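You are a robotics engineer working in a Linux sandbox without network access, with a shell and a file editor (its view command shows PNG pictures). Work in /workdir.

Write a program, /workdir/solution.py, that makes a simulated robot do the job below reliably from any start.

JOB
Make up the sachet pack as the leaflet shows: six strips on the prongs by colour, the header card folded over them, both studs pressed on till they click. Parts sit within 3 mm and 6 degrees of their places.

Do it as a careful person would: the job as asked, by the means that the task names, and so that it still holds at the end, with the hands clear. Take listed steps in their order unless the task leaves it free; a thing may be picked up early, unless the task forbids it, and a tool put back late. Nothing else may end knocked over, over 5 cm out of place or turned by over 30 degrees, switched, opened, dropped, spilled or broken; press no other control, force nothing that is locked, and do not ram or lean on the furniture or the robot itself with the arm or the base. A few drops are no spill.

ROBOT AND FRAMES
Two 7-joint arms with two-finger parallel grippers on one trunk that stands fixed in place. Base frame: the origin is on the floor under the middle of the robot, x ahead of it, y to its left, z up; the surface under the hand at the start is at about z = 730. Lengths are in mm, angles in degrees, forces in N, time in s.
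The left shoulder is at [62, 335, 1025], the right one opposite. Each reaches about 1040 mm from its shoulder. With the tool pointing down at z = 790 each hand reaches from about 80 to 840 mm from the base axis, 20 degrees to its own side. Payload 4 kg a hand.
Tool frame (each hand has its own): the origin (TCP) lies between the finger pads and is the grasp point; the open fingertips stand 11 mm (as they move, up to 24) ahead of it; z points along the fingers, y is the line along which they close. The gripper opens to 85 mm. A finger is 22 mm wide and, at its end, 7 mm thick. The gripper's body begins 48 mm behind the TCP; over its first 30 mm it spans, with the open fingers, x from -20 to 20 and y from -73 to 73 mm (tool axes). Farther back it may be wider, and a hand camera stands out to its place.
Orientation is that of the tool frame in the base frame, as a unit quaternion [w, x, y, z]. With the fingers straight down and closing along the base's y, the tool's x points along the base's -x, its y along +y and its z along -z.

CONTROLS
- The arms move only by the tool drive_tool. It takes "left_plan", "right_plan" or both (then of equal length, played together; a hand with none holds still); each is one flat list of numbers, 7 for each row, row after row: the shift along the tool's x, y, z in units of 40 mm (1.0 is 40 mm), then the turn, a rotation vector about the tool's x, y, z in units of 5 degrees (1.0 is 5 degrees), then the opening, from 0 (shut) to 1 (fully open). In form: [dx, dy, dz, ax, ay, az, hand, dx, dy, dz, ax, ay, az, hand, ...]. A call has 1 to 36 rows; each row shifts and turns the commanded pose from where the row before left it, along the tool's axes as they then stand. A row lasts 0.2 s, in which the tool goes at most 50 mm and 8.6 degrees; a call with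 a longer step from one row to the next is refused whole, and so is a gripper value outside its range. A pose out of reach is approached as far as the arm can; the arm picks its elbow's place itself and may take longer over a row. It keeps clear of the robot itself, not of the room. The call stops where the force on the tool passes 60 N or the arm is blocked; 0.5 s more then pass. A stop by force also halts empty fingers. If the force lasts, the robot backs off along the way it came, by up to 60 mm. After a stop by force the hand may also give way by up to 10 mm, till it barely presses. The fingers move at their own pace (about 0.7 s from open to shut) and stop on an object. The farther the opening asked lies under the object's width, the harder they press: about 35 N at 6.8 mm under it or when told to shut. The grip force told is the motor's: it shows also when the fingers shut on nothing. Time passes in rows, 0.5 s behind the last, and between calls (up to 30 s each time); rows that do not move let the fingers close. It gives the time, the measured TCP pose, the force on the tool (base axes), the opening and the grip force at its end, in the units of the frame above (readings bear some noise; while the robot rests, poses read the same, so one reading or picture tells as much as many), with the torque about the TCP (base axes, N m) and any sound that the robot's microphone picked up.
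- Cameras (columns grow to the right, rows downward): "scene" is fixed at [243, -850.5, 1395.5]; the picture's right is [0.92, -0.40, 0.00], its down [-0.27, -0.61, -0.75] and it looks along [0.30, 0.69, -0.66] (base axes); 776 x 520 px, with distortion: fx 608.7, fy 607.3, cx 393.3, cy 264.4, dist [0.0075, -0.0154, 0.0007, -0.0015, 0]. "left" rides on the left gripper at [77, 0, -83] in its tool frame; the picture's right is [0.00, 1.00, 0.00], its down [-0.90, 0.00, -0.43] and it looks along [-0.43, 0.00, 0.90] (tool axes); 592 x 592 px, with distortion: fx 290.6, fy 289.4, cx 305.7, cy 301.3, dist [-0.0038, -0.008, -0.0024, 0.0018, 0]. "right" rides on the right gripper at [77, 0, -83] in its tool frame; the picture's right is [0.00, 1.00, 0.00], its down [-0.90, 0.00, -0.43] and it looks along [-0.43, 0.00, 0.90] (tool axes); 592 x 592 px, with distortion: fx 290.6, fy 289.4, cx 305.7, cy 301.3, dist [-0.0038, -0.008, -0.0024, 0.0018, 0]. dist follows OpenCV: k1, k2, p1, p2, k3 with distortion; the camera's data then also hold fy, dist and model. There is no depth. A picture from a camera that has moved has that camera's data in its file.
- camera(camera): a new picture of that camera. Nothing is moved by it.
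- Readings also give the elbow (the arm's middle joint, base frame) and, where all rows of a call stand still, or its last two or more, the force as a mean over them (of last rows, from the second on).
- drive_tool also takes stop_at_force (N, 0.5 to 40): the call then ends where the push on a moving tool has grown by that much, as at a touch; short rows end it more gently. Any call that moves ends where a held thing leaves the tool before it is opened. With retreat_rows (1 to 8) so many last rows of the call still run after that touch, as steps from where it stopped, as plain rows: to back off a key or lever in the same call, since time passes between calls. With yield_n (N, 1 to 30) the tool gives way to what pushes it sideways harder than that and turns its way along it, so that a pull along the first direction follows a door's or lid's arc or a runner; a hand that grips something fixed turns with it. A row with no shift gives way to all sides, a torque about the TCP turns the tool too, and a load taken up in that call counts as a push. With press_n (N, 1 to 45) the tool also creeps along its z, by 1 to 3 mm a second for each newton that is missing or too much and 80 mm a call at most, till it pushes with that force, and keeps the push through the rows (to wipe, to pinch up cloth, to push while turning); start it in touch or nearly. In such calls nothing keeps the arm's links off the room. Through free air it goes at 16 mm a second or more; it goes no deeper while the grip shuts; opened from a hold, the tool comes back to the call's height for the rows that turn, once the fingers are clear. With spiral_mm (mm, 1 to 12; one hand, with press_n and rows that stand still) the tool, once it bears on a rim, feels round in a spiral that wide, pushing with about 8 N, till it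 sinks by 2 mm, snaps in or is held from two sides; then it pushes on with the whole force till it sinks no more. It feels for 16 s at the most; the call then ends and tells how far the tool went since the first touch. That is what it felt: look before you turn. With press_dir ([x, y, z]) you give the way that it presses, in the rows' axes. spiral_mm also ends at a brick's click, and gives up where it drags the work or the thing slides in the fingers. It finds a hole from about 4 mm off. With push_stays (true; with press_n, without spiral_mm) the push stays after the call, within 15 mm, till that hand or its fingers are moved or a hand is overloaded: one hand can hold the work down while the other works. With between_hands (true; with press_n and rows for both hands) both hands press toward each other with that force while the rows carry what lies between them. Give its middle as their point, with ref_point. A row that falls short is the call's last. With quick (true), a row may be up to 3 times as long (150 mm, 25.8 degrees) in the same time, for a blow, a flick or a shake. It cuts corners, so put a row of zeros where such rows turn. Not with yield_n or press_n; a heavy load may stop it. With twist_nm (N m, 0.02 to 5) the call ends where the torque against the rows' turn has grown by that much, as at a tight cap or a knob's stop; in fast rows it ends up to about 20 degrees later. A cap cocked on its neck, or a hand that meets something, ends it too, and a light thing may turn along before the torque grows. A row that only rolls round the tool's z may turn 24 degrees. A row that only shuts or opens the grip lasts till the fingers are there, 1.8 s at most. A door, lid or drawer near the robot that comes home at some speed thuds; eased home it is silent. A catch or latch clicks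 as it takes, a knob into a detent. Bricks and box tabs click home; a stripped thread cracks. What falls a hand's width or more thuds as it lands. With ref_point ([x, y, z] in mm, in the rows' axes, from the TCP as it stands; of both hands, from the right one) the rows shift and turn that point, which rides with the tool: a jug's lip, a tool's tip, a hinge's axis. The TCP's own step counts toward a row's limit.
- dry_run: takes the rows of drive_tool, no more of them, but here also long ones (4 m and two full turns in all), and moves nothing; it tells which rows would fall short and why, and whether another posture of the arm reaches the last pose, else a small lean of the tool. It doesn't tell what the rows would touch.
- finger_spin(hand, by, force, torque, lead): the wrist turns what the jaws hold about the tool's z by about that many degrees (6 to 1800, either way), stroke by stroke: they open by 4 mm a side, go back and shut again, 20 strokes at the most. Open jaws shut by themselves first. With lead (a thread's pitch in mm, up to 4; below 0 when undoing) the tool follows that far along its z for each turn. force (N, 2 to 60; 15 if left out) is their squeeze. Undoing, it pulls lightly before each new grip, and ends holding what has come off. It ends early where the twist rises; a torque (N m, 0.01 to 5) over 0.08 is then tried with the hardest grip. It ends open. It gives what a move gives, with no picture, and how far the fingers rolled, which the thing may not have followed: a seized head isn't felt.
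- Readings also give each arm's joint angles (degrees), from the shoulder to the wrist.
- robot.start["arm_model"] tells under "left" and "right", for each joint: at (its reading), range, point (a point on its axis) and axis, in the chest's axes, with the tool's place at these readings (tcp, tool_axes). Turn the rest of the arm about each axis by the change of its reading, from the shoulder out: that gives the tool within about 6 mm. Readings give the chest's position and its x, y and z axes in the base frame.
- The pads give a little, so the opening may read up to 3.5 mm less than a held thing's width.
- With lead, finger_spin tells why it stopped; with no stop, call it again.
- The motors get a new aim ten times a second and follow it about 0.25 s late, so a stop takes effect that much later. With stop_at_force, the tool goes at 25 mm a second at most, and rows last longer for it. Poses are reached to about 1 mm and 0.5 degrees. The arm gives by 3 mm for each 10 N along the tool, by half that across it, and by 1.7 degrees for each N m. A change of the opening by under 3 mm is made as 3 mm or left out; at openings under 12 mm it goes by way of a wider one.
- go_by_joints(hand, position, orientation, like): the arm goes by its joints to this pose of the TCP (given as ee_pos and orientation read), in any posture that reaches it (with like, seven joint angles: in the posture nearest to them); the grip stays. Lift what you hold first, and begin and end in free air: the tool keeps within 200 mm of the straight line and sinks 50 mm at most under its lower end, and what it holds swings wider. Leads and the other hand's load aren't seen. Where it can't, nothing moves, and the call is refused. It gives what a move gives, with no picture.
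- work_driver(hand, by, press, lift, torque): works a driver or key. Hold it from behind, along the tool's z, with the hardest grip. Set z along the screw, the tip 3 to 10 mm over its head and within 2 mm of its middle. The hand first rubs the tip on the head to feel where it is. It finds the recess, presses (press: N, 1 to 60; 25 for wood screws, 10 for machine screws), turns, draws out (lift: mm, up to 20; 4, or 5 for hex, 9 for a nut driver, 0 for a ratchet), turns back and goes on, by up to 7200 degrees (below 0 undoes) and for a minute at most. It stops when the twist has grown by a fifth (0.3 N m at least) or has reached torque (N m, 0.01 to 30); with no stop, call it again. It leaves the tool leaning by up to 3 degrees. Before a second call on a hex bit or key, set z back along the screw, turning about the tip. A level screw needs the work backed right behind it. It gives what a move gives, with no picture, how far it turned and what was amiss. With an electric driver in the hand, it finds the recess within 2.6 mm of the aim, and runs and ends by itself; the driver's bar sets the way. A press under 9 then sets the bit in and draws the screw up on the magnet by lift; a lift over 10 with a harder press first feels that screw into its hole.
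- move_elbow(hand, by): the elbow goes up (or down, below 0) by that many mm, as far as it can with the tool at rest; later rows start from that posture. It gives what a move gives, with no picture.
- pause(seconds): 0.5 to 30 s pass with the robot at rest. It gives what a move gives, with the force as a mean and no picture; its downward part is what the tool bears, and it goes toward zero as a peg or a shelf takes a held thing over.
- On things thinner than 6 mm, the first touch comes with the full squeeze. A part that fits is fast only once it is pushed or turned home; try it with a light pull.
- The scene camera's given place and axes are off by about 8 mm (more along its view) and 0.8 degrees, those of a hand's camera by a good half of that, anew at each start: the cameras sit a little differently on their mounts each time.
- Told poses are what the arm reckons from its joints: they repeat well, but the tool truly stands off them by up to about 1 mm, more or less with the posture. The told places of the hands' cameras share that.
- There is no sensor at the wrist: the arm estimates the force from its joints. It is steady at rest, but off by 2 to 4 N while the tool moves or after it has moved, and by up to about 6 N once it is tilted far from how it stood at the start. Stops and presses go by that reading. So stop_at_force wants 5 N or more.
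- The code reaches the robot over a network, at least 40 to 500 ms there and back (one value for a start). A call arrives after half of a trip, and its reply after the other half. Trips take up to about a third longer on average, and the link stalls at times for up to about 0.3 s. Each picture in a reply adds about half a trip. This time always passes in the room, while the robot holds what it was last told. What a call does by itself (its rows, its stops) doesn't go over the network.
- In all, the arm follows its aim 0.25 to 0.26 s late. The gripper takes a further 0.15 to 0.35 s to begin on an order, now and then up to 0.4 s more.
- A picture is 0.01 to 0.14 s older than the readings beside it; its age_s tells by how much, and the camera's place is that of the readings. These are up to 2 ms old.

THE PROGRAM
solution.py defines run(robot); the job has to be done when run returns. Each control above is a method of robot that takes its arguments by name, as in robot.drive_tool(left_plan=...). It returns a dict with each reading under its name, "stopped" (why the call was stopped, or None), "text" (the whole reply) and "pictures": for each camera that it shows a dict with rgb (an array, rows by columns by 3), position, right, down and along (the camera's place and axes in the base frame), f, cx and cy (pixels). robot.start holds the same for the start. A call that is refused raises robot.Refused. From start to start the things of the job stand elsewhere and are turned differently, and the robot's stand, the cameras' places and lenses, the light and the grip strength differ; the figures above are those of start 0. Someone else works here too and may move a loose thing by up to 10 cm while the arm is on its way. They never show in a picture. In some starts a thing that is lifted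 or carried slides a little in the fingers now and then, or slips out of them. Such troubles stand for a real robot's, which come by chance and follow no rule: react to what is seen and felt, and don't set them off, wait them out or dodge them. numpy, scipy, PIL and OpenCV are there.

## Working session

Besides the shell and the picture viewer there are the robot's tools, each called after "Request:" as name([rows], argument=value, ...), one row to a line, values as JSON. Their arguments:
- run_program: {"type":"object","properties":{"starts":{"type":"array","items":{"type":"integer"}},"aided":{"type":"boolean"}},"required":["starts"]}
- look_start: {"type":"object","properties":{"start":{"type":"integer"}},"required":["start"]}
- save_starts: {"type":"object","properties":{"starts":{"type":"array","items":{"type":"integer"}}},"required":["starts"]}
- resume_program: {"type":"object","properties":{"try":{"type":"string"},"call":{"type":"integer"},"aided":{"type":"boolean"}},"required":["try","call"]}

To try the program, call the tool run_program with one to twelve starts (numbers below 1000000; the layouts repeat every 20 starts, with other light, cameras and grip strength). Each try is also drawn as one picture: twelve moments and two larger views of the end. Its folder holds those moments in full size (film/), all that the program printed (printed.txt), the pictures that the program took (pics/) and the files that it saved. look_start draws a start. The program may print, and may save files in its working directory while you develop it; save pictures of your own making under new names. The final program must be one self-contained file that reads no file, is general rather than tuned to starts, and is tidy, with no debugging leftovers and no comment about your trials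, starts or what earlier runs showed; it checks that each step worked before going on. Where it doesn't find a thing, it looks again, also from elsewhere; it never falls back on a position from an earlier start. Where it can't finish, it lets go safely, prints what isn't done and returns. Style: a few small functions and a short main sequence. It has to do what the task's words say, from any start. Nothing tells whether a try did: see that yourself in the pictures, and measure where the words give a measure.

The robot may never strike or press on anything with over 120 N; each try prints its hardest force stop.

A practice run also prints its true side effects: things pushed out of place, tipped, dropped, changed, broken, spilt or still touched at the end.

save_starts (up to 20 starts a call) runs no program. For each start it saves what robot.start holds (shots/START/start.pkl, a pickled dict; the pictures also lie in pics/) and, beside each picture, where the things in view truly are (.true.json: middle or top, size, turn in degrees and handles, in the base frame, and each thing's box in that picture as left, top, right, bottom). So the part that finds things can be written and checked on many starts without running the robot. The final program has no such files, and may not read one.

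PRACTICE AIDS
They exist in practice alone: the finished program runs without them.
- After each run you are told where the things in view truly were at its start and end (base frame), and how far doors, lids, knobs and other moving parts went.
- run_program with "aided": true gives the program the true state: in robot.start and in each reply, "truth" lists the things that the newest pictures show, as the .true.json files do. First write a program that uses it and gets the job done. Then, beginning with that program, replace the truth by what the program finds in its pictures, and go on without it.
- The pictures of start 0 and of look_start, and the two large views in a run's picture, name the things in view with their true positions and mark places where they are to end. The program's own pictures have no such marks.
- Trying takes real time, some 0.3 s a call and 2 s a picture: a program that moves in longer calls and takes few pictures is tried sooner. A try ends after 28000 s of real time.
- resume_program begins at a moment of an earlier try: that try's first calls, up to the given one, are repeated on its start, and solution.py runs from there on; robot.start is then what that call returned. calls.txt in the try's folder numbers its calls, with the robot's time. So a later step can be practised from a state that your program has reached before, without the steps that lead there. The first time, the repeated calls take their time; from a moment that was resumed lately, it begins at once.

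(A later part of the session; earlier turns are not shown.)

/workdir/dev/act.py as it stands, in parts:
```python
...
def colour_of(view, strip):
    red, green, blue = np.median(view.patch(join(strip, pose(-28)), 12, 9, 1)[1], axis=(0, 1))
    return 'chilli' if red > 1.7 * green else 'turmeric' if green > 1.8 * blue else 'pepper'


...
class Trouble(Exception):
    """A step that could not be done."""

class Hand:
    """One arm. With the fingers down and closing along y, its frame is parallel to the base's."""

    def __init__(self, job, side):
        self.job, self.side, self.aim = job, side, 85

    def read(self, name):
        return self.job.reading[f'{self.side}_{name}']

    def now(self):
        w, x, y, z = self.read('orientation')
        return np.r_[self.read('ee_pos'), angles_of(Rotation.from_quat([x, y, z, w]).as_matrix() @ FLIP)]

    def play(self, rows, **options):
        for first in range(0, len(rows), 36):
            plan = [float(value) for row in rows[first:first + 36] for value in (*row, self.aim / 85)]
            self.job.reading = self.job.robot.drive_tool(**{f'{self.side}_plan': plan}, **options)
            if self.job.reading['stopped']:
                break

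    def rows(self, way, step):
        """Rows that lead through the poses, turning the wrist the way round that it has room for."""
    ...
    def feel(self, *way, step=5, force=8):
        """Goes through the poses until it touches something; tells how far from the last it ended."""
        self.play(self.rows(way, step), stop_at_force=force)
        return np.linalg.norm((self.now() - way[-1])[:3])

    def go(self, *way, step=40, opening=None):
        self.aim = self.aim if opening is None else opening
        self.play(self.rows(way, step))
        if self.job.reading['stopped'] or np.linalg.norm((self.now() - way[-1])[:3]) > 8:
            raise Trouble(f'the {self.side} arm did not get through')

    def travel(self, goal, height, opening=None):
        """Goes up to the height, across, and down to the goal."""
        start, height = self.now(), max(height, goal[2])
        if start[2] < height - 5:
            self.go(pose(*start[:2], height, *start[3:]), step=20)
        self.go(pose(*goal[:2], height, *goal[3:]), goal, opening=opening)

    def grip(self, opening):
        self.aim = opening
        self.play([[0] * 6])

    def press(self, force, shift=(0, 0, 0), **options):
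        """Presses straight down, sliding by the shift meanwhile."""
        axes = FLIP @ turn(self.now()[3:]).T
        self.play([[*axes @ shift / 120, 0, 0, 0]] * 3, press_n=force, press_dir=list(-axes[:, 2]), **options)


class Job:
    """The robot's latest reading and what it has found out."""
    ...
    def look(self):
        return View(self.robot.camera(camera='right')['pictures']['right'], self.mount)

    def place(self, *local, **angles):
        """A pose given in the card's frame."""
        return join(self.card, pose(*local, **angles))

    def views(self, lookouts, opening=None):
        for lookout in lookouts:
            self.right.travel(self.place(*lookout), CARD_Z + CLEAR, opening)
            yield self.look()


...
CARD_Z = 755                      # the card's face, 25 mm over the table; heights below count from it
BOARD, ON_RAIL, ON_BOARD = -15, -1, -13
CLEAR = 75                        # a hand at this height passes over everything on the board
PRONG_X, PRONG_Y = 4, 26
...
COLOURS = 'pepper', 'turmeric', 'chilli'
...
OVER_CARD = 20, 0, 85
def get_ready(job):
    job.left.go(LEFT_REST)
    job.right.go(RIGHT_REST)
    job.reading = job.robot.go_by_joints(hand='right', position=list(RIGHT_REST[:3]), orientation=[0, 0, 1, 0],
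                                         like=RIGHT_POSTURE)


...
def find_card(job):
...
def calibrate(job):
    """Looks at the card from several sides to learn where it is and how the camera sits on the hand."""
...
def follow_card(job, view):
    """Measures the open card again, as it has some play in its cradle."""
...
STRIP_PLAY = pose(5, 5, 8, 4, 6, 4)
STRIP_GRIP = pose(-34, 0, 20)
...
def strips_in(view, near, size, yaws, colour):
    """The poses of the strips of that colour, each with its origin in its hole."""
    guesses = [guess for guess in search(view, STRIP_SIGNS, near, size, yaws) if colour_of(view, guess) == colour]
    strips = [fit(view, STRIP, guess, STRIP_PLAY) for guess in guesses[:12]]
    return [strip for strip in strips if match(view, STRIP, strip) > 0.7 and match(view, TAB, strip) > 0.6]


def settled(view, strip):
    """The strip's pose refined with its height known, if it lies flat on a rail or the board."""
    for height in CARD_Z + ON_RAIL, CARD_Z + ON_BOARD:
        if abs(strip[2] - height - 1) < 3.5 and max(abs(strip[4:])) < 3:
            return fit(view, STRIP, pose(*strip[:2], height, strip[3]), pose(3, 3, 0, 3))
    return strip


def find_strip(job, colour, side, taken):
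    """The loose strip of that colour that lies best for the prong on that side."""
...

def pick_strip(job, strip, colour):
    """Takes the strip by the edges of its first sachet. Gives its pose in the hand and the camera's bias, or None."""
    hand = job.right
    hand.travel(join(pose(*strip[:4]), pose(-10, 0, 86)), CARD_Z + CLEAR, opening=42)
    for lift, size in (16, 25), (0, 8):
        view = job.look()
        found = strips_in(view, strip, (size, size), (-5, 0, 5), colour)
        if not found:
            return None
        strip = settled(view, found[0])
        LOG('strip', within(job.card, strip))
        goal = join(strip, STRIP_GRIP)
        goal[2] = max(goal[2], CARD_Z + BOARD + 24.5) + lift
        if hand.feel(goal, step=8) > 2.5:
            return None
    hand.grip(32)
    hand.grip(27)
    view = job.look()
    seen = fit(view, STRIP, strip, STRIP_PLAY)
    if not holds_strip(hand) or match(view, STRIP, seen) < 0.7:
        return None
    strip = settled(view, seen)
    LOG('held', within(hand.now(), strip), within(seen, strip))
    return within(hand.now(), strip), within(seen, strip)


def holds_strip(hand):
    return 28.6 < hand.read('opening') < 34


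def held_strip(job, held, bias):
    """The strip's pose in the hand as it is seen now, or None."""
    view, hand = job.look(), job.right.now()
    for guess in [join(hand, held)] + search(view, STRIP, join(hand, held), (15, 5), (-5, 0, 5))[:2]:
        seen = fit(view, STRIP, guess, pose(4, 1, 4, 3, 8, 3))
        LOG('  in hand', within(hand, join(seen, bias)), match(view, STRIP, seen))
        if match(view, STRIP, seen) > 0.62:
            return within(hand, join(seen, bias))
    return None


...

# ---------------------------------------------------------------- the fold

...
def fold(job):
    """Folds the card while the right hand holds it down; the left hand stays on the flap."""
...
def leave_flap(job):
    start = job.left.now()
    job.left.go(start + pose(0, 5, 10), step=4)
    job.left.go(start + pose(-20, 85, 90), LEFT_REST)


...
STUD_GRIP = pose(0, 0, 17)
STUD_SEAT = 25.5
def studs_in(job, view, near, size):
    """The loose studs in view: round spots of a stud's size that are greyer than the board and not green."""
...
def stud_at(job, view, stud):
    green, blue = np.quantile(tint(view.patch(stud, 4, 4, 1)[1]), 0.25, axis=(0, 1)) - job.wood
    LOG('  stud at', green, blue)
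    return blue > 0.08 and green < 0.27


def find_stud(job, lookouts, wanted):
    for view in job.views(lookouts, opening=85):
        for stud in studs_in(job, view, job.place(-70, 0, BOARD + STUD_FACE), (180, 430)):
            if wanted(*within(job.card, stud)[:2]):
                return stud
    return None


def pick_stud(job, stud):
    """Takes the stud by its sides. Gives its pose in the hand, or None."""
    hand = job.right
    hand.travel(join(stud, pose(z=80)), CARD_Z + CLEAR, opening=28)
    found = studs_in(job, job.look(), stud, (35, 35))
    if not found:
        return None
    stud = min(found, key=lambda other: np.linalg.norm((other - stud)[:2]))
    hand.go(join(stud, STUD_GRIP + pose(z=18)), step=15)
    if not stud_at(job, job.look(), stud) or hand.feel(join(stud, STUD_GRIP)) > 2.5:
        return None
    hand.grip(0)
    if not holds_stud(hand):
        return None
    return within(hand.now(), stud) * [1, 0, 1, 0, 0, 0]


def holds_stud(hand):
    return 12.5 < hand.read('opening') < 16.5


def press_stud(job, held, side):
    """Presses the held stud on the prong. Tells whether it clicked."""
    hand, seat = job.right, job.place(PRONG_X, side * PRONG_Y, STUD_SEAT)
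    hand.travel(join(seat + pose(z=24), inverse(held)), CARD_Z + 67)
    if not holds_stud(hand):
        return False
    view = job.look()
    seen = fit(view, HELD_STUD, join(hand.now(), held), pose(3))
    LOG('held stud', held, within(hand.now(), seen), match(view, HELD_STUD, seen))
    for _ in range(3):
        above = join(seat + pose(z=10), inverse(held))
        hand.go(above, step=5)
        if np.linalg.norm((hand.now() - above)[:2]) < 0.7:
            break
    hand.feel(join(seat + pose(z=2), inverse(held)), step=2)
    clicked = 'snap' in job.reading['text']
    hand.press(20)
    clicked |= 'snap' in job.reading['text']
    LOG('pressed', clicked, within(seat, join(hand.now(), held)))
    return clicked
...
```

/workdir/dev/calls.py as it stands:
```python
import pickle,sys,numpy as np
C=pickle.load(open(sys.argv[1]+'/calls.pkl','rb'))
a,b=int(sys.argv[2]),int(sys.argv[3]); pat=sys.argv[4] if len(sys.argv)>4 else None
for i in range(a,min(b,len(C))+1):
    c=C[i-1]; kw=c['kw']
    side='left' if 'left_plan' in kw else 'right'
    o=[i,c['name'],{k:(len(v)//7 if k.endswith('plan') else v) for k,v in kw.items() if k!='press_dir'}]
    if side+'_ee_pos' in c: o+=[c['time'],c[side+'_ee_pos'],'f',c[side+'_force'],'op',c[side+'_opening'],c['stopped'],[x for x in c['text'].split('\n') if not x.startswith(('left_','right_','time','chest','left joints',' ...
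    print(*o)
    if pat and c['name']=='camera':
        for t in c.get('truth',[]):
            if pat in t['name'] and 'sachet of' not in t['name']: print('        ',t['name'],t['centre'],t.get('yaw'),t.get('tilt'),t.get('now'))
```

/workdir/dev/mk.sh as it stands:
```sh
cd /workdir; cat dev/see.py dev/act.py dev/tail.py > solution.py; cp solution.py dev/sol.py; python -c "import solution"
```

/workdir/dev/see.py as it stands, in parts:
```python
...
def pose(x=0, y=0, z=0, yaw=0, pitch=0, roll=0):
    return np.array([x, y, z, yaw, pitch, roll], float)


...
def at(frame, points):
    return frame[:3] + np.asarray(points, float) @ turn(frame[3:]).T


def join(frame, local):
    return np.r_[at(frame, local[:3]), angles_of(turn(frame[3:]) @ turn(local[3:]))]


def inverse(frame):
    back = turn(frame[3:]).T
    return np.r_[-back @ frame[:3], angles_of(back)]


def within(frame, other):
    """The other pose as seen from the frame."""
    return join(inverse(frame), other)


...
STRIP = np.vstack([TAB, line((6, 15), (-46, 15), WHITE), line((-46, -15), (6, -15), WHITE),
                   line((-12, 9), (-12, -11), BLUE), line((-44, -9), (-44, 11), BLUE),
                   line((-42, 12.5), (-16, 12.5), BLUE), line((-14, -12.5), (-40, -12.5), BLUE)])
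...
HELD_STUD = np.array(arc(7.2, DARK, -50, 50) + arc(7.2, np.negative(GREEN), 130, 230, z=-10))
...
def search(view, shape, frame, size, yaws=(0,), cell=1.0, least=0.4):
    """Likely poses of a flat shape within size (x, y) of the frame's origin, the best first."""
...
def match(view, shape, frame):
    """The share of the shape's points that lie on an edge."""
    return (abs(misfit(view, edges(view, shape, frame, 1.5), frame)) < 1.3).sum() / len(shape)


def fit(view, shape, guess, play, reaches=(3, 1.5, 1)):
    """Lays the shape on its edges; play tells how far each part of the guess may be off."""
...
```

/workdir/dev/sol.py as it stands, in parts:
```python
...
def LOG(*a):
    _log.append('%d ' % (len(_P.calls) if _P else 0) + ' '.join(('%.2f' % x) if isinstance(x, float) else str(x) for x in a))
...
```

```bash
cd /workdir && python - <<'E'
s=open('dev/act.py').read()
s=s.replace('''class Hand:''','''class Miss(Trouble):
    """A step that went wrong and may be tried again."""


def expect(condition, otherwise):
    if not condition:
        raise Miss(otherwise)


class Hand:''')
s=s.replace('''            if self.job.reading['stopped']:
                break
''','''            if self.job.reading['stopped']:
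                expect('left the tool' not in self.job.reading['stopped'], 'the part slipped out of the fingers')
                break
''')
a=s.index('def pick_strip('); b=s.index('# ---------------------------------------------------------------- the fold')
s=s[:a]+'''def pick_strip(job, strip, colour):
    """Takes the strip by the edges of its first sachet. Gives its pose in the hand and the camera's bias."""
    hand = job.right
    hand.travel(join(pose(*strip[:4]), pose(-10, 0, 86)), CARD_Z + CLEAR, opening=42)
    for lift, size in (16, 25), (0, 8):
        view = job.look()
        found = strips_in(view, strip, (size, size), (-5, 0, 5), colour)
        expect(found, 'the strip is no longer where it was')
        strip = settled(view, found[0])
        LOG('strip', within(job.card, strip))
        goal = join(strip, STRIP_GRIP)
        goal[2] = max(goal[2], CARD_Z + BOARD + 24.5) + lift
        expect(hand.feel(goal, step=8) < 2.5, 'something is in the way of the fingers')
    hand.grip(32)
    hand.grip(27)
    view = job.look()
    seen = fit(view, STRIP, strip, STRIP_PLAY)
    expect(holds_strip(hand) and match(view, STRIP, seen) > 0.7, 'the fingers did not get the strip')
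    strip = settled(view, seen)
    LOG('held', within(hand.now(), strip), within(seen, strip))
    return within(hand.now(), strip), within(seen, strip)


def holds_strip(hand):
    return 28.6 < hand.read('opening') < 34


def held_strip(job, held, bias):
    """The strip's pose in the hand as it is seen now."""
    view, hand = job.look(), job.right.now()
    for guess in [join(hand, held)] + search(view, STRIP, join(hand, held), (15, 5), (-5, 0, 5))[:2]:
        seen = fit(view, STRIP, guess, pose(4, 1, 4, 3, 8, 3))
        LOG('  in hand', within(hand, join(seen, bias)), match(view, STRIP, seen))
        if match(view, STRIP, seen) > 0.62:
            return within(hand, join(seen, bias))
    raise Miss('the strip has shifted in the fingers')


def carry_strip(job, held, spot):
    """Lifts the strip clear and lays its tail down toward the spot."""
    hand, goal = job.right, join(spot, inverse(held))
    lifted = hand.now()
    lifted[2] = CARD_Z + 160
    ways = ([lifted], [np.r_[at(goal, (-72, 0, 0))[:2], lifted[2], goal[3:]]],
            [join(goal, pose(x, 0, z)) for x, z in ((-72, 113), (-33, 82), (-12, 50), (0, 28))])
    for way, step in zip(ways, (25, 25, 15)):
        hand.go(*way, step=step)
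        expect(holds_strip(hand), 'the strip slipped out of the fingers')


def thread_strip(job, held, bias, spot):
    """Lowers the strip's hole over the prong and lets go."""
    hand = job.right
    held = held_strip(job, held, bias)
    for _ in range(3):
        above = join(spot + pose(z=26), inverse(held))
        if np.linalg.norm((hand.now() - above)[:2]) < 0.7:
            break
        hand.go(above, step=10)
    short = hand.feel(join(spot + pose(z=1.5), inverse(held)), step=4, force=6)
    LOG('thread', short)
    hand.grip(38)


def on_prong(job, view, spot, colour):
    strip = fit(view, STRIP, spot, pose(3, 3, 0, 3))
    off = within(spot, strip)
    LOG('on prong', off, match(view, STRIP, strip), colour_of(view, strip))
    return (match(view, STRIP, strip) > 0.6 and colour_of(view, strip) == colour
            and np.linalg.norm(off[:2]) < 2.4 and abs(off[3]) < 4)


def hang_strip(job, layer, side):
    colour, prong = COLOURS[layer], pose(PRONG_X, side * PRONG_Y, 2.3 + 4 * layer)
    taken = [job.place(PRONG_X, PRONG_Y)] if side < 0 else []
    held, bias = pick_strip(job, find_strip(job, colour, side, taken), colour)
    carry_strip(job, held, job.place(*prong))
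    thread_strip(job, held, bias, job.place(*prong))
    view = next(job.views([OVER_CARD], opening=85))
    follow_card(job, view)
    expect(on_prong(job, view, job.place(*prong), colour), 'the strip is not on its prong')


'''+s[b:]
a=s.index('def pick_stud('); 
s=s[:a]+'''def pick_stud(job, stud):
    """Takes the stud by its sides. Gives its pose in the hand."""
    hand = job.right
    hand.travel(join(stud, pose(z=80)), CARD_Z + CLEAR, opening=28)
    found = studs_in(job, job.look(), stud, (35, 35))
    expect(found, 'the stud is no longer where it was')
    stud = min(found, key=lambda other: np.linalg.norm((other - stud)[:2]))
    hand.go(join(stud, STUD_GRIP + pose(z=18)), step=15)
    expect(stud_at(job, job.look(), stud), 'the stud is no longer where it was')
    expect(hand.feel(join(stud, STUD_GRIP)) < 2.5, 'something is in the way of the fingers')
    hand.grip(0)
    expect(holds_stud(hand), 'the fingers did not get the stud')
    return within(hand.now(), stud) * [1, 0, 1, 0, 0, 0]


def holds_stud(hand):
    return 12.5 < hand.read('opening') < 16.5


def press_stud(job, held, side):
    """Presses the held stud on the prong till it clicks."""
    hand, seat = job.right, job.place(PRONG_X, side * PRONG_Y, STUD_SEAT)
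    hand.travel(join(seat + pose(z=24), inverse(held)), CARD_Z + 67)
    expect(holds_stud(hand), 'the stud slipped out of the fingers')
    view = job.look()
    seen = fit(view, HELD_STUD, join(hand.now(), held), pose(3, 1))
    LOG('held stud', held, within(hand.now(), seen), match(view, HELD_STUD, seen))
    for _ in range(3):
        above = join(seat + pose(z=10), inverse(held))
        hand.go(above, step=5)
        if np.linalg.norm((hand.now() - above)[:2]) < 0.7:
            break
    hand.feel(join(seat + pose(z=2), inverse(held)), step=2)
    clicked = 'snap' in job.reading['text']
    hand.press(20)
    clicked |= 'snap' in job.reading['text']
    LOG('pressed', clicked, within(seat, join(hand.now(), held)))
    expect(clicked, 'the stud did not click')
    hand.grip(26)


def fasten(job, side, lookouts, wanted):
    stud = find_stud(job, lookouts, wanted)
    expect(stud is not None, 'a stud was not found')
    press_stud(job, pick_stud(job, stud), side)


def insist(step, job, *details):
    """Does a step, and starts it afresh with open fingers when it goes wrong."""
    for _ in range(6):
        try:
            return step(job, *details)
        except Miss as miss:
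            reason = miss
            LOG('RETRY', miss)
            job.right.grip(max(job.right.aim, job.right.read('opening')) + 10 if job.right.aim < 40 else job.right.aim)
    raise Trouble(reason)


def run(robot):
    job = Job(robot)
    try:
        get_ready(job)
        find_card(job)
        calibrate(job)
        for layer in range(3):
            for side in 1, -1:
                insist(hang_strip, job, layer, side)
        fold(job)
        insist(fasten, job, -1, [(55, -110, 145), (-80, -150, 220), (55, -220, 145)], lambda x, y: y < -10)
        job.right.travel(job.place(10, -60, CLEAR), CARD_Z + CLEAR)
        leave_flap(job)
        insist(fasten, job, 1, [(55, 110, 145), (55, -110, 145), (-80, 150, 220), (-80, -150, 220)], lambda x, y: True)
        next(job.views([OVER_CARD], opening=85))
    except (Trouble, robot.Refused) as trouble:
        LOG('NOT DONE', trouble)
        print('Not done:', trouble)
'''
open('dev/act.py','w').write(s)
E
sh dev/mk.sh
```

```text
(no output)
```

Request:
run_program(starts=[21,22], aided=true)

```text
start 21: the program ran to its end; ended at 327 s after 206 calls; force stops 0; side effects: none; picture: runs/014_start21/film.png
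truly, at the start (base frame, mm): pepper strip middle [450.0, -105.0, 754.0], turned -90.0 degrees; pepper strip middle [450.0, -423.0, 754.0], turned -90.0 degrees; turmeric strip middle [450.0, -37.0, 754.0], turned -90.0 degrees; turmeric strip middle [450.0, -491.0, 754.0], turned -90.0 degrees; chilli strip middle [450.0, 31.0, 754.0], turned -90.0 degrees; chilli strip middle [450.0, -355.0, 754.0], turned -90.0 degrees; fastener stud middle [545.0, -147.0, 746.0], turned 171.0 degrees; fastener stud middle [542.0, -300.0, 746.0], turned -173.0 degrees; header card middle [476.0, -230.0, 764.0], turned -90.0 degrees; header card front middle [526.0, -230.0, 755.0], turned to -0.0 degrees (shut 90.0, open 0.0); header card spine middle [501.0, -230.0, 755.0], turned to -0.0 degrees (shut 90.0, open 0.0); second sachet of the other chilli strip middle [402.0, -355.0, 754.0], turned to 0.0 degrees (shut -60.0, open 60.0); sachet pack leaflet middle [734.0, -289.0, 863.0], turned -96.0 degrees; second sachet of the other pepper strip middle [402.0, -423.0, 754.0], turned to 0.0 degrees (shut -60.0, open 60.0); third sachet of the other chilli strip middle [362.0, -355.0, 754.0], turned to -0.0 degrees (shut -60.0, open 60.0); third sachet of the other pepper strip middle [362.0, -423.0, 754.0], turned to -0.0 degrees (shut -60.0, open 60.0)
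truly, at the end (base frame, mm): pepper strip middle [461.0, -203.0, 757.0], turned -90.0 degrees; pepper strip middle [461.0, -255.0, 757.0], turned -90.0 degrees; turmeric strip middle [461.0, -203.0, 761.0], turned -90.0 degrees; turmeric strip middle [460.0, -256.0, 761.0], turned -90.0 degrees; chilli strip middle [461.0, -203.0, 765.0], turned -90.0 degrees; chilli strip middle [461.0, -256.0, 765.0], turned -90.0 degrees; fastener stud middle [480.0, -204.0, 776.0], turned 171.0 degrees; fastener stud middle [480.0, -256.0, 776.0], turned -172.0 degrees; header card front middle [475.0, -230.0, 769.0], turned to 84.5 degrees (shut 90.0, open 0.0); header card middle [476.0, -230.0, 764.0], turned -90.0 degrees; header card spine middle [494.0, -230.0, 762.0], turned to 94.4 degrees (shut 90.0, open 0.0); second sachet of the first chilli strip middle [413.0, -203.0, 765.0], turned to 0.0 degrees (shut -60.0, open 60.0); second sachet of the first turmeric strip middle [413.0, -203.0, 761.0], turned to 0.0 degrees (shut -60.0, open 60.0); second sachet of the first pepper strip middle [413.0, -203.0, 757.0], turned to 0.0 degrees (shut -60.0, open 60.0); second sachet of the other chilli strip middle [412.0, -256.0, 765.0], turned to 0.0 degrees (shut -60.0, open 60.0); second sachet of the other turmeric strip middle [412.0, -256.0, 761.0], turned to 0.0 degrees (shut -60.0, open 60.0)
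truly, parts that move: header card front turns from 90 (shut) to 0 (open) degrees: -0 at the start, -0 to 90.7 on the way, 84.5 at the end; header card spine turns from 90 (shut) to 0 (open) degrees: -0 at the start, -0 to 97.5 on the way, 94.4 at the end; second sachet of the other chilli strip turns from -60 (shut) to 60 (open) degrees: 0 at the start, -0.7 to 57.3 on the way, 0 at the end; second sachet of the other pepper strip turns from -60 (shut) to 60 (open) degrees: 0 at the start, 0 to 58 on the way, 0 at the end; third sachet of the other chilli strip turns from -60 (shut) to 60 (open) degrees: -0 at the start, -9.6 to 16 on the way, -0 at the end; third sachet of the other pepper strip turns from -60 (shut) to 60 (open) degrees: -0 at the start, -10 to 16.1 on the way, -0 at the end; kitchen scale tare button slides from 0 (shut) to 2 (open) mm: -0 at the start, -0 to -0 on the way, -0 at the end; second sachet of the first pepper strip turns from -60 (shut) to 60 (open) degrees: 0 at the start, -2.6 to 57.5 on the way, 0 at the end
Not done: the right arm did not get through
retries 0

start 22: the program ran to its end; ended at 259 s after 202 calls; force stops 0; side effects: none; picture: runs/014_start22/film.png
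truly, at the start (base frame, mm): pepper strip middle [450.0, -105.0, 754.0], turned -90.0 degrees; pepper strip middle [450.0, -423.0, 754.0], turned -90.0 degrees; turmeric strip middle [450.0, -37.0, 754.0], turned -90.0 degrees; turmeric strip middle [450.0, -491.0, 754.0], turned -90.0 degrees; chilli strip middle [450.0, 31.0, 754.0], turned -90.0 degrees; chilli strip middle [450.0, -355.0, 754.0], turned -90.0 degrees; fastener stud middle [547.0, -106.0, 746.0], turned -56.0 degrees; fastener stud middle [528.0, -307.0, 746.0], turned 30.0 degrees; header card middle [476.0, -230.0, 764.0], turned -90.0 degrees; header card spine middle [501.0, -230.0, 755.0], turned to -0.0 degrees (shut 90.0, open 0.0); header card front middle [526.0, -230.0, 755.0], turned to -0.0 degrees (shut 90.0, open 0.0); second sachet of the other chilli strip middle [402.0, -355.0, 754.0], turned to 0.0 degrees (shut -60.0, open 60.0); sachet pack work board middle [405.0, -230.0, 744.0], turned -90.0 degrees; third sachet of the other chilli strip middle [362.0, -355.0, 754.0], turned to -0.0 degrees (shut -60.0, open 60.0); second sachet of the first chilli strip middle [402.0, 31.0, 754.0], turned to 0.0 degrees (shut -60.0, open 60.0); second sachet of the other pepper strip middle [402.0, -423.0, 754.0], turned to 0.0 degrees (shut -60.0, open 60.0)
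truly, at the end (base frame, mm): pepper strip middle [460.0, -205.0, 757.0], turned -91.0 degrees; pepper strip middle [461.0, -257.0, 757.0], turned -91.0 degrees; turmeric strip middle [460.0, -204.0, 761.0], turned -90.0 degrees; turmeric strip middle [460.0, -256.0, 761.0], turned -90.0 degrees; chilli strip middle [460.0, -204.0, 765.0], turned -91.0 degrees; chilli strip middle [460.0, -256.0, 765.0], turned -91.0 degrees; fastener stud middle [479.0, -204.0, 776.0], turned -56.0 degrees; fastener stud middle [480.0, -256.0, 776.0], turned 30.0 degrees; header card front middle [473.0, -230.0, 769.0], turned to 81.1 degrees (shut 90.0, open 0.0); header card spine middle [493.0, -230.0, 762.0], turned to 97.5 degrees (shut 90.0, open 0.0); header card middle [476.0, -230.0, 764.0], turned -90.0 degrees; second sachet of the first chilli strip middle [412.0, -204.0, 765.0], turned to 0.0 degrees (shut -60.0, open 60.0); second sachet of the first turmeric strip middle [412.0, -203.0, 761.0], turned to 0.0 degrees (shut -60.0, open 60.0); second sachet of the first pepper strip middle [412.0, -204.0, 757.0], turned to 0.0 degrees (shut -60.0, open 60.0); second sachet of the other chilli strip middle [412.0, -255.0, 765.0], turned to 0.0 degrees (shut -60.0, open 60.0); second sachet of the other pepper strip middle [412.0, -256.0, 757.0], turned to 0.0 degrees (shut -60.0, open 60.0)
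truly, parts that move: header card spine turns from 90 (shut) to 0 (open) degrees: -0 at the start, -0 to 97.5 on the way, 97.5 at the end; header card front turns from 90 (shut) to 0 (open) degrees: -0 at the start, -0 to 84 on the way, 81.1 at the end; second sachet of the other chilli strip turns from -60 (shut) to 60 (open) degrees: 0 at the start, -0.4 to 58.8 on the way, 0 at the end; third sachet of the other chilli strip turns from -60 (shut) to 60 (open) degrees: -0 at the start, -9.9 to 16.5 on the way, -9.9 at the end; second sachet of the first chilli strip turns from -60 (shut) to 60 (open) degrees: 0 at the start, -5.7 to 57.7 on the way, 0 at the end; second sachet of the other pepper strip turns from -60 (shut) to 60 (open) degrees: 0 at the start, 0 to 57.7 on the way, 0 at the end; second sachet of the first pepper strip turns from -60 (shut) to 60 (open) degrees: 0 at the start, -1.7 to 57.4 on the way, 0 at the end; kitchen scale tare button slides from 0 (shut) to 2 (open) mm: -0 at the start, -0 to -0 on the way, -0 at the end
Not done: the right arm did not get through
retries 0
```

```bash
cd /workdir && for s in 21 22; do grep -vE ' strip |follow|thread' runs/014_start$s/log.txt; done; python dev/calls.py runs/014_start22 152 172 card | cut -c1-260;  python dev/calls.py runs/014_start22 198 202 | cut -c1-300
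```

```text
19 calibrate 7 0.29 [1.49 1.55 5.76 0.13 0.29 0.07] [ 475.43 -229.93  755.      0.01    0.      0.  ]
30 held [ 34.12   0.91 -19.7    0.27   0.     0.  ] [ 0.95  0.01 -0.97  0.03  0.38 -0.16]
34   in hand [ 33.98   0.84 -19.54   0.48  -0.15  -0.1 ] 0.80
40 on prong [0.27 0.44 0.   0.01 0.   0.  ] 0.95 pepper
51 held [ 32.62   1.35 -20.69   0.31   0.34   0.23] [ 0.35 -0.02 -0.39 -0.03  0.01 -0.22]
55   in hand [ 32.48   0.88 -20.58   0.29   0.32  -0.1 ] 0.83
62 on prong [0.79 0.78 0.   0.19 0.   0.  ] 0.95 pepper
73 held [ 33.54   0.79 -20.24  -0.28  -0.12  -0.46] [ 0.66  0.04 -0.7   0.07  0.33  0.24]
77   in hand [ 33.82   0.44 -19.95  -0.28  -0.24  -0.46] 0.74
85 on prong [-0.16 -0.31  0.   -0.05  0.    0.  ] 0.95 turmeric
96 held [ 33.76   0.9  -19.6    0.34   0.     0.  ] [ 0.43 -0.   -0.48 -0.01  0.41 -0.18]
100   in hand [ 33.37   0.57 -19.27   0.28   0.1    0.42] 0.74
105 on prong [ 0.37 -0.67  0.   -0.11  0.    0.  ] 0.73 turmeric
116 held [ 34.14   1.01 -19.53   0.38  -0.12   0.34] [ 0.68 -0.01 -0.71  0.01  0.05 -0.4 ]
120   in hand [ 33.92   0.97 -19.67   0.29  -0.29   0.14] 0.80
127 on prong [-0.19 -0.07  0.    0.26  0.    0.  ] 0.88 chilli
138 held [ 33.51   0.81 -20.36  -0.23   0.12   0.46] [ 0.74  0.01 -0.75  0.05  0.25 -0.05]
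142   in hand [ 33.32   0.58 -19.98  -0.12   0.27   0.55] 0.75
148 on prong [ 0.2  -0.36  0.   -0.3   0.    0.  ] 0.83 chilli
165 cover [-1.81 -0.09  0.    0.05  0.    0.  ] 0.89
168 cover [-0.48 -0.33  0.   -0.24  0.    0.  ] 0.87
171   stud [ 65.57 -69.  ] 210 7.99
171   stud [68.8  84.74] 252 7.59
173   stud [ 65.95 -68.23] 187 7.00
175   stud at 0.07637924 0.19729303
180 held stud [ -0.45  -0.   -16.9   -0.    -0.    -0.  ] [ -0.41   0.7  -16.9    0.     0.    -0.  ] 1.00
183    * ['heard: snap'] None
183 pressed True [ 0.58 -0.31 -0.3   0.24  0.11  0.  ]
191   stud [68.09 84.23] 211 7.59
193   stud [68.59 84.62] 196 7.19
195   stud at 0.08613593 0.22501332
200 held stud [ -0.24   0.   -17.3   -0.     0.     0.  ] [ -1.05   1.   -17.29  -0.     0.     0.  ] 1.00
204    * ['heard: snap'] None
204 pressed True [ 0.43  0.45 -0.5   0.01 -0.12 -0.46]
206 NOT DONE the right arm did not get through
19 calibrate 7 0.36 [ 2.12  1.62  2.65 -0.16 -0.02 -0.08] [ 476.69 -231.02  755.     -0.14    0.      0.  ]
30 held [ 33.86  -0.37 -19.8   -0.04  -0.34   0.12] [ 1.12 -0.01 -1.13  0.02  0.37  0.02]
34   in hand [ 34.14  -0.39 -19.81  -0.08  -0.74   0.21] 0.81
39 on prong [ 0.02 -0.47  0.    0.16  0.    0.  ] 0.95 pepper
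50 held [ 33.22   0.16 -20.17   0.08  -0.23  -0.  ] [ 1.02 -0.02 -1.05 -0.05  0.36 -0.62]
54   in hand [ 33.12  -0.05 -19.69   0.05  -0.33  -0.23] 0.81
58    * [] stopped in row 7 (right hand): the force on the tool changed by as much as was asked; the commanded pose now lies on the row's line, as far along as the tool got
62 on prong [ 0.01 -0.29  0.   -0.35  0.    0.  ] 0.96 pepper
73 held [ 32.95  -0.39 -20.1   -0.06   0.34   0.23] [ 0.97 -0.03 -0.97 -0.05  0.36 -0.38]
77   in hand [ 33.06   0.19 -19.57  -0.11   0.09  -0.01] 0.76
83 on prong [-0.73  0.47  0.   -0.2   0.    0.  ] 0.80 turmeric
94 held [ 35.01   0.17 -20.06  -0.1   -0.23  -0.23] [ 1.22 -0.01 -1.23 -0.02  0.5  -0.42]
98   in hand [ 34.63  -0.11 -19.28  -0.07  -0.47   0.18] 0.73
104 on prong [-0.25 -0.21  0.    0.07  0.    0.  ] 0.95 turmeric
115 held [ 34.28  -0.   -19.86   0.17  -0.23  -0.23] [ 1.17 -0.03 -1.19  0.    0.43 -0.08]
119   in hand [ 34.43  -0.3  -19.84   0.05  -0.    -0.06] 0.76
125 on prong [ 0.3  -0.09  0.    0.19  0.    0.  ] 0.76 chilli
136 held [ 33.86  -0.53 -20.44  -0.29   0.23  -0.  ] [ 0.94  0.01 -0.94  0.05  0.22 -0.14]
140   in hand [ 33.61  -0.49 -20.8   -0.33   0.5   -0.24] 0.72
145 on prong [ 0.26 -0.02  0.   -0.64  0.    0.  ] 0.90 chilli
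162 cover [-0.98 -0.17  0.    1.01  0.    0.  ] 0.89
165 cover [-0.32  0.12  0.    1.54  0.    0.  ] 0.89
168   stud [ 50.59 -78.08] 211 7.99
168   stud [ 74.84 123.51] 264 7.59
170   stud [ 50.25 -78.54] 197 7.19
172   stud at 0.08972538 0.22295389
177 held stud [ -0.52   0.   -17.     0.     0.     0.  ] [ -1.15  -0.29 -17.    -0.     0.     0.  ] 0.92
180    * ['heard: snap'] None
180 pressed True [ 0.7  -0.4  -0.2  -0.29 -0.45 -0.35]
188   stud [ 75.26 122.49] 204 7.59
190   stud [ 74.94 121.92] 201 7.59
192   stud at 0.09523418 0.23812091
197 held stud [ -0.05   0.   -16.9   -0.    -0.    -0.  ] [ -0.95  -0.14 -16.9    0.     0.    -0.  ] 1.00
200    * ['heard: snap'] None
200 pressed True [ 0.72  0.12 -0.1  -0.41 -0.23 -0.  ]
202 NOT DONE the right arm did not get through
152 drive_tool {'left_plan': 10} 198.2 [501.8, -211.3, 821.5] f [2.5, -2.7, 0.5] op 85.1 None []
153 drive_tool {'left_plan': 11} 201.0 [555.8, -190.8, 829.6] f [-0.1, -2.4, -0.1] op 85.1 None []
154 drive_tool {'left_plan': 2} 202.4 [557.3, -169.8, 868.9] f [-0.2, -3.0, -1.8] op 0.0 None []
155 drive_tool {'left_plan': 2} 203.4 [545.0, -167.6, 806.6] f [-1.6, -2.3, -0.5] op 0.0 None []
156 drive_tool {'left_plan': 2} 204.3 [544.1, -178.5, 805.3] f [-0.8, -1.1, -0.2] op 0.0 None []
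157 drive_tool {'left_plan': 32} 211.3 [478.7, -178.6, 790.2] f [-1.1, -2.2, 1.6] op 0.0 None []
158 drive_tool {'left_plan': 3, 'press_n': 7, 'push_stays': True} 212.4 [478.9, -178.4, 788.3] f [-2.7, -1.0, 6.0] op 0.0 None []
159 drive_tool {'right_plan': 4} 213.8 [437.1, -216.2, 810.6] f [0.0, 0.4, -0.9] op 0.0 None []
160 drive_tool {'right_plan': 1} 214.5 [436.9, -215.9, 829.7] f [0.2, 0.1, -0.7] op 0.0 None []
161 drive_tool {'right_plan': 6} 216.2 [487.0, -257.4, 829.7] f [-0.8, -0.4, 0.1] op 42.5 None []
162 camera {'camera': 'right'}
         header card front [475.0, -230.0, 770.0] None None 83.8
         header card [477.0, -230.0, 766.0] -90.0 3 None
         header card spine [494.0, -230.0, 763.0] None None 97.5
163 drive_tool {'left_plan': 3, 'press_n': 8, 'push_stays': True} 217.5 [479.8, -178.6, 787.6] f [-3.5, 0.4, 8.4] op 0.0 None []
164 drive_tool {'right_plan': 2} 218.4 [486.2, -257.1, 829.8] f [-0.5, 0.5, -1.3] op 42.5 None []
165 camera {'camera': 'right'}
         header card front [475.0, -230.0, 771.0] None None 84.0
         header card [477.0, -230.0, 767.0] -90.0 5 None
         header card spine [494.0, -230.0, 765.0] None None 97.5
166 drive_tool {'right_plan': 4} 219.9 [485.6, -257.0, 899.8] f [-0.8, -0.9, -0.1] op 42.5 None []
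167 drive_tool {'right_plan': 4} 221.2 [534.3, -340.3, 899.6] f [-0.3, 0.5, 0.6] op 85.1 None []
168 camera {'camera': 'right'}
         header card front [475.0, -230.0, 772.0] None None 84.0
         header card [477.0, -230.0, 767.0] -90.0 5 None
         header card spine [494.0, -230.0, 765.0] None None 97.5
169 drive_tool {'right_plan': 3} 223.1 [528.8, -306.9, 830.6] f [0.2, -1.8, -0.1] op 28.1 None []
170 camera {'camera': 'right'}
         header card front [475.0, -230.0, 772.0] None None 84.0
         header card [477.0, -230.0, 767.0] -90.0 5 None
         header card spine [494.0, -230.0, 765.0] None None 97.5
171 drive_tool {'right_plan': 4} 224.5 [528.2, -308.2, 785.2] f [-0.2, -0.9, 1.9] op 28.1 None []
172 camera {'camera': 'right'}
         header card front [475.0, -230.0, 772.0] None None 84.0
         header card [477.0, -230.0, 767.0] -90.0 5 None
         header card spine [494.0, -231.0, 765.0] None None 97.5
198 drive_tool {'right_plan': 3} 254.1 [480.1, -204.6, 807.2] f [-0.3, 0.3, 1.1] op 14.8 None []
199 drive_tool {'right_plan': 4, 'stop_at_force': 8} 255.4 [479.6, -205.5, 799.3] f [0.0, 0.3, 1.7] op 14.8 None []
200 drive_tool {'right_plan': 3, 'press_n': 20} 256.6 [480.4, -204.9, 797.3] f [-1.1, -2.0, 18.6] op 14.8 None ['heard: snap']
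201 drive_tool {'right_plan': 1} 258.1 [480.2, -204.9, 797.5] f [0.7, 0.2, 1.3] op 25.9 None []
202 drive_tool {'right_plan': 3} 259.3 [479.7, -205.1, 832.0] f [0.1, -1.2, 0.0] op 25.9 None []
```

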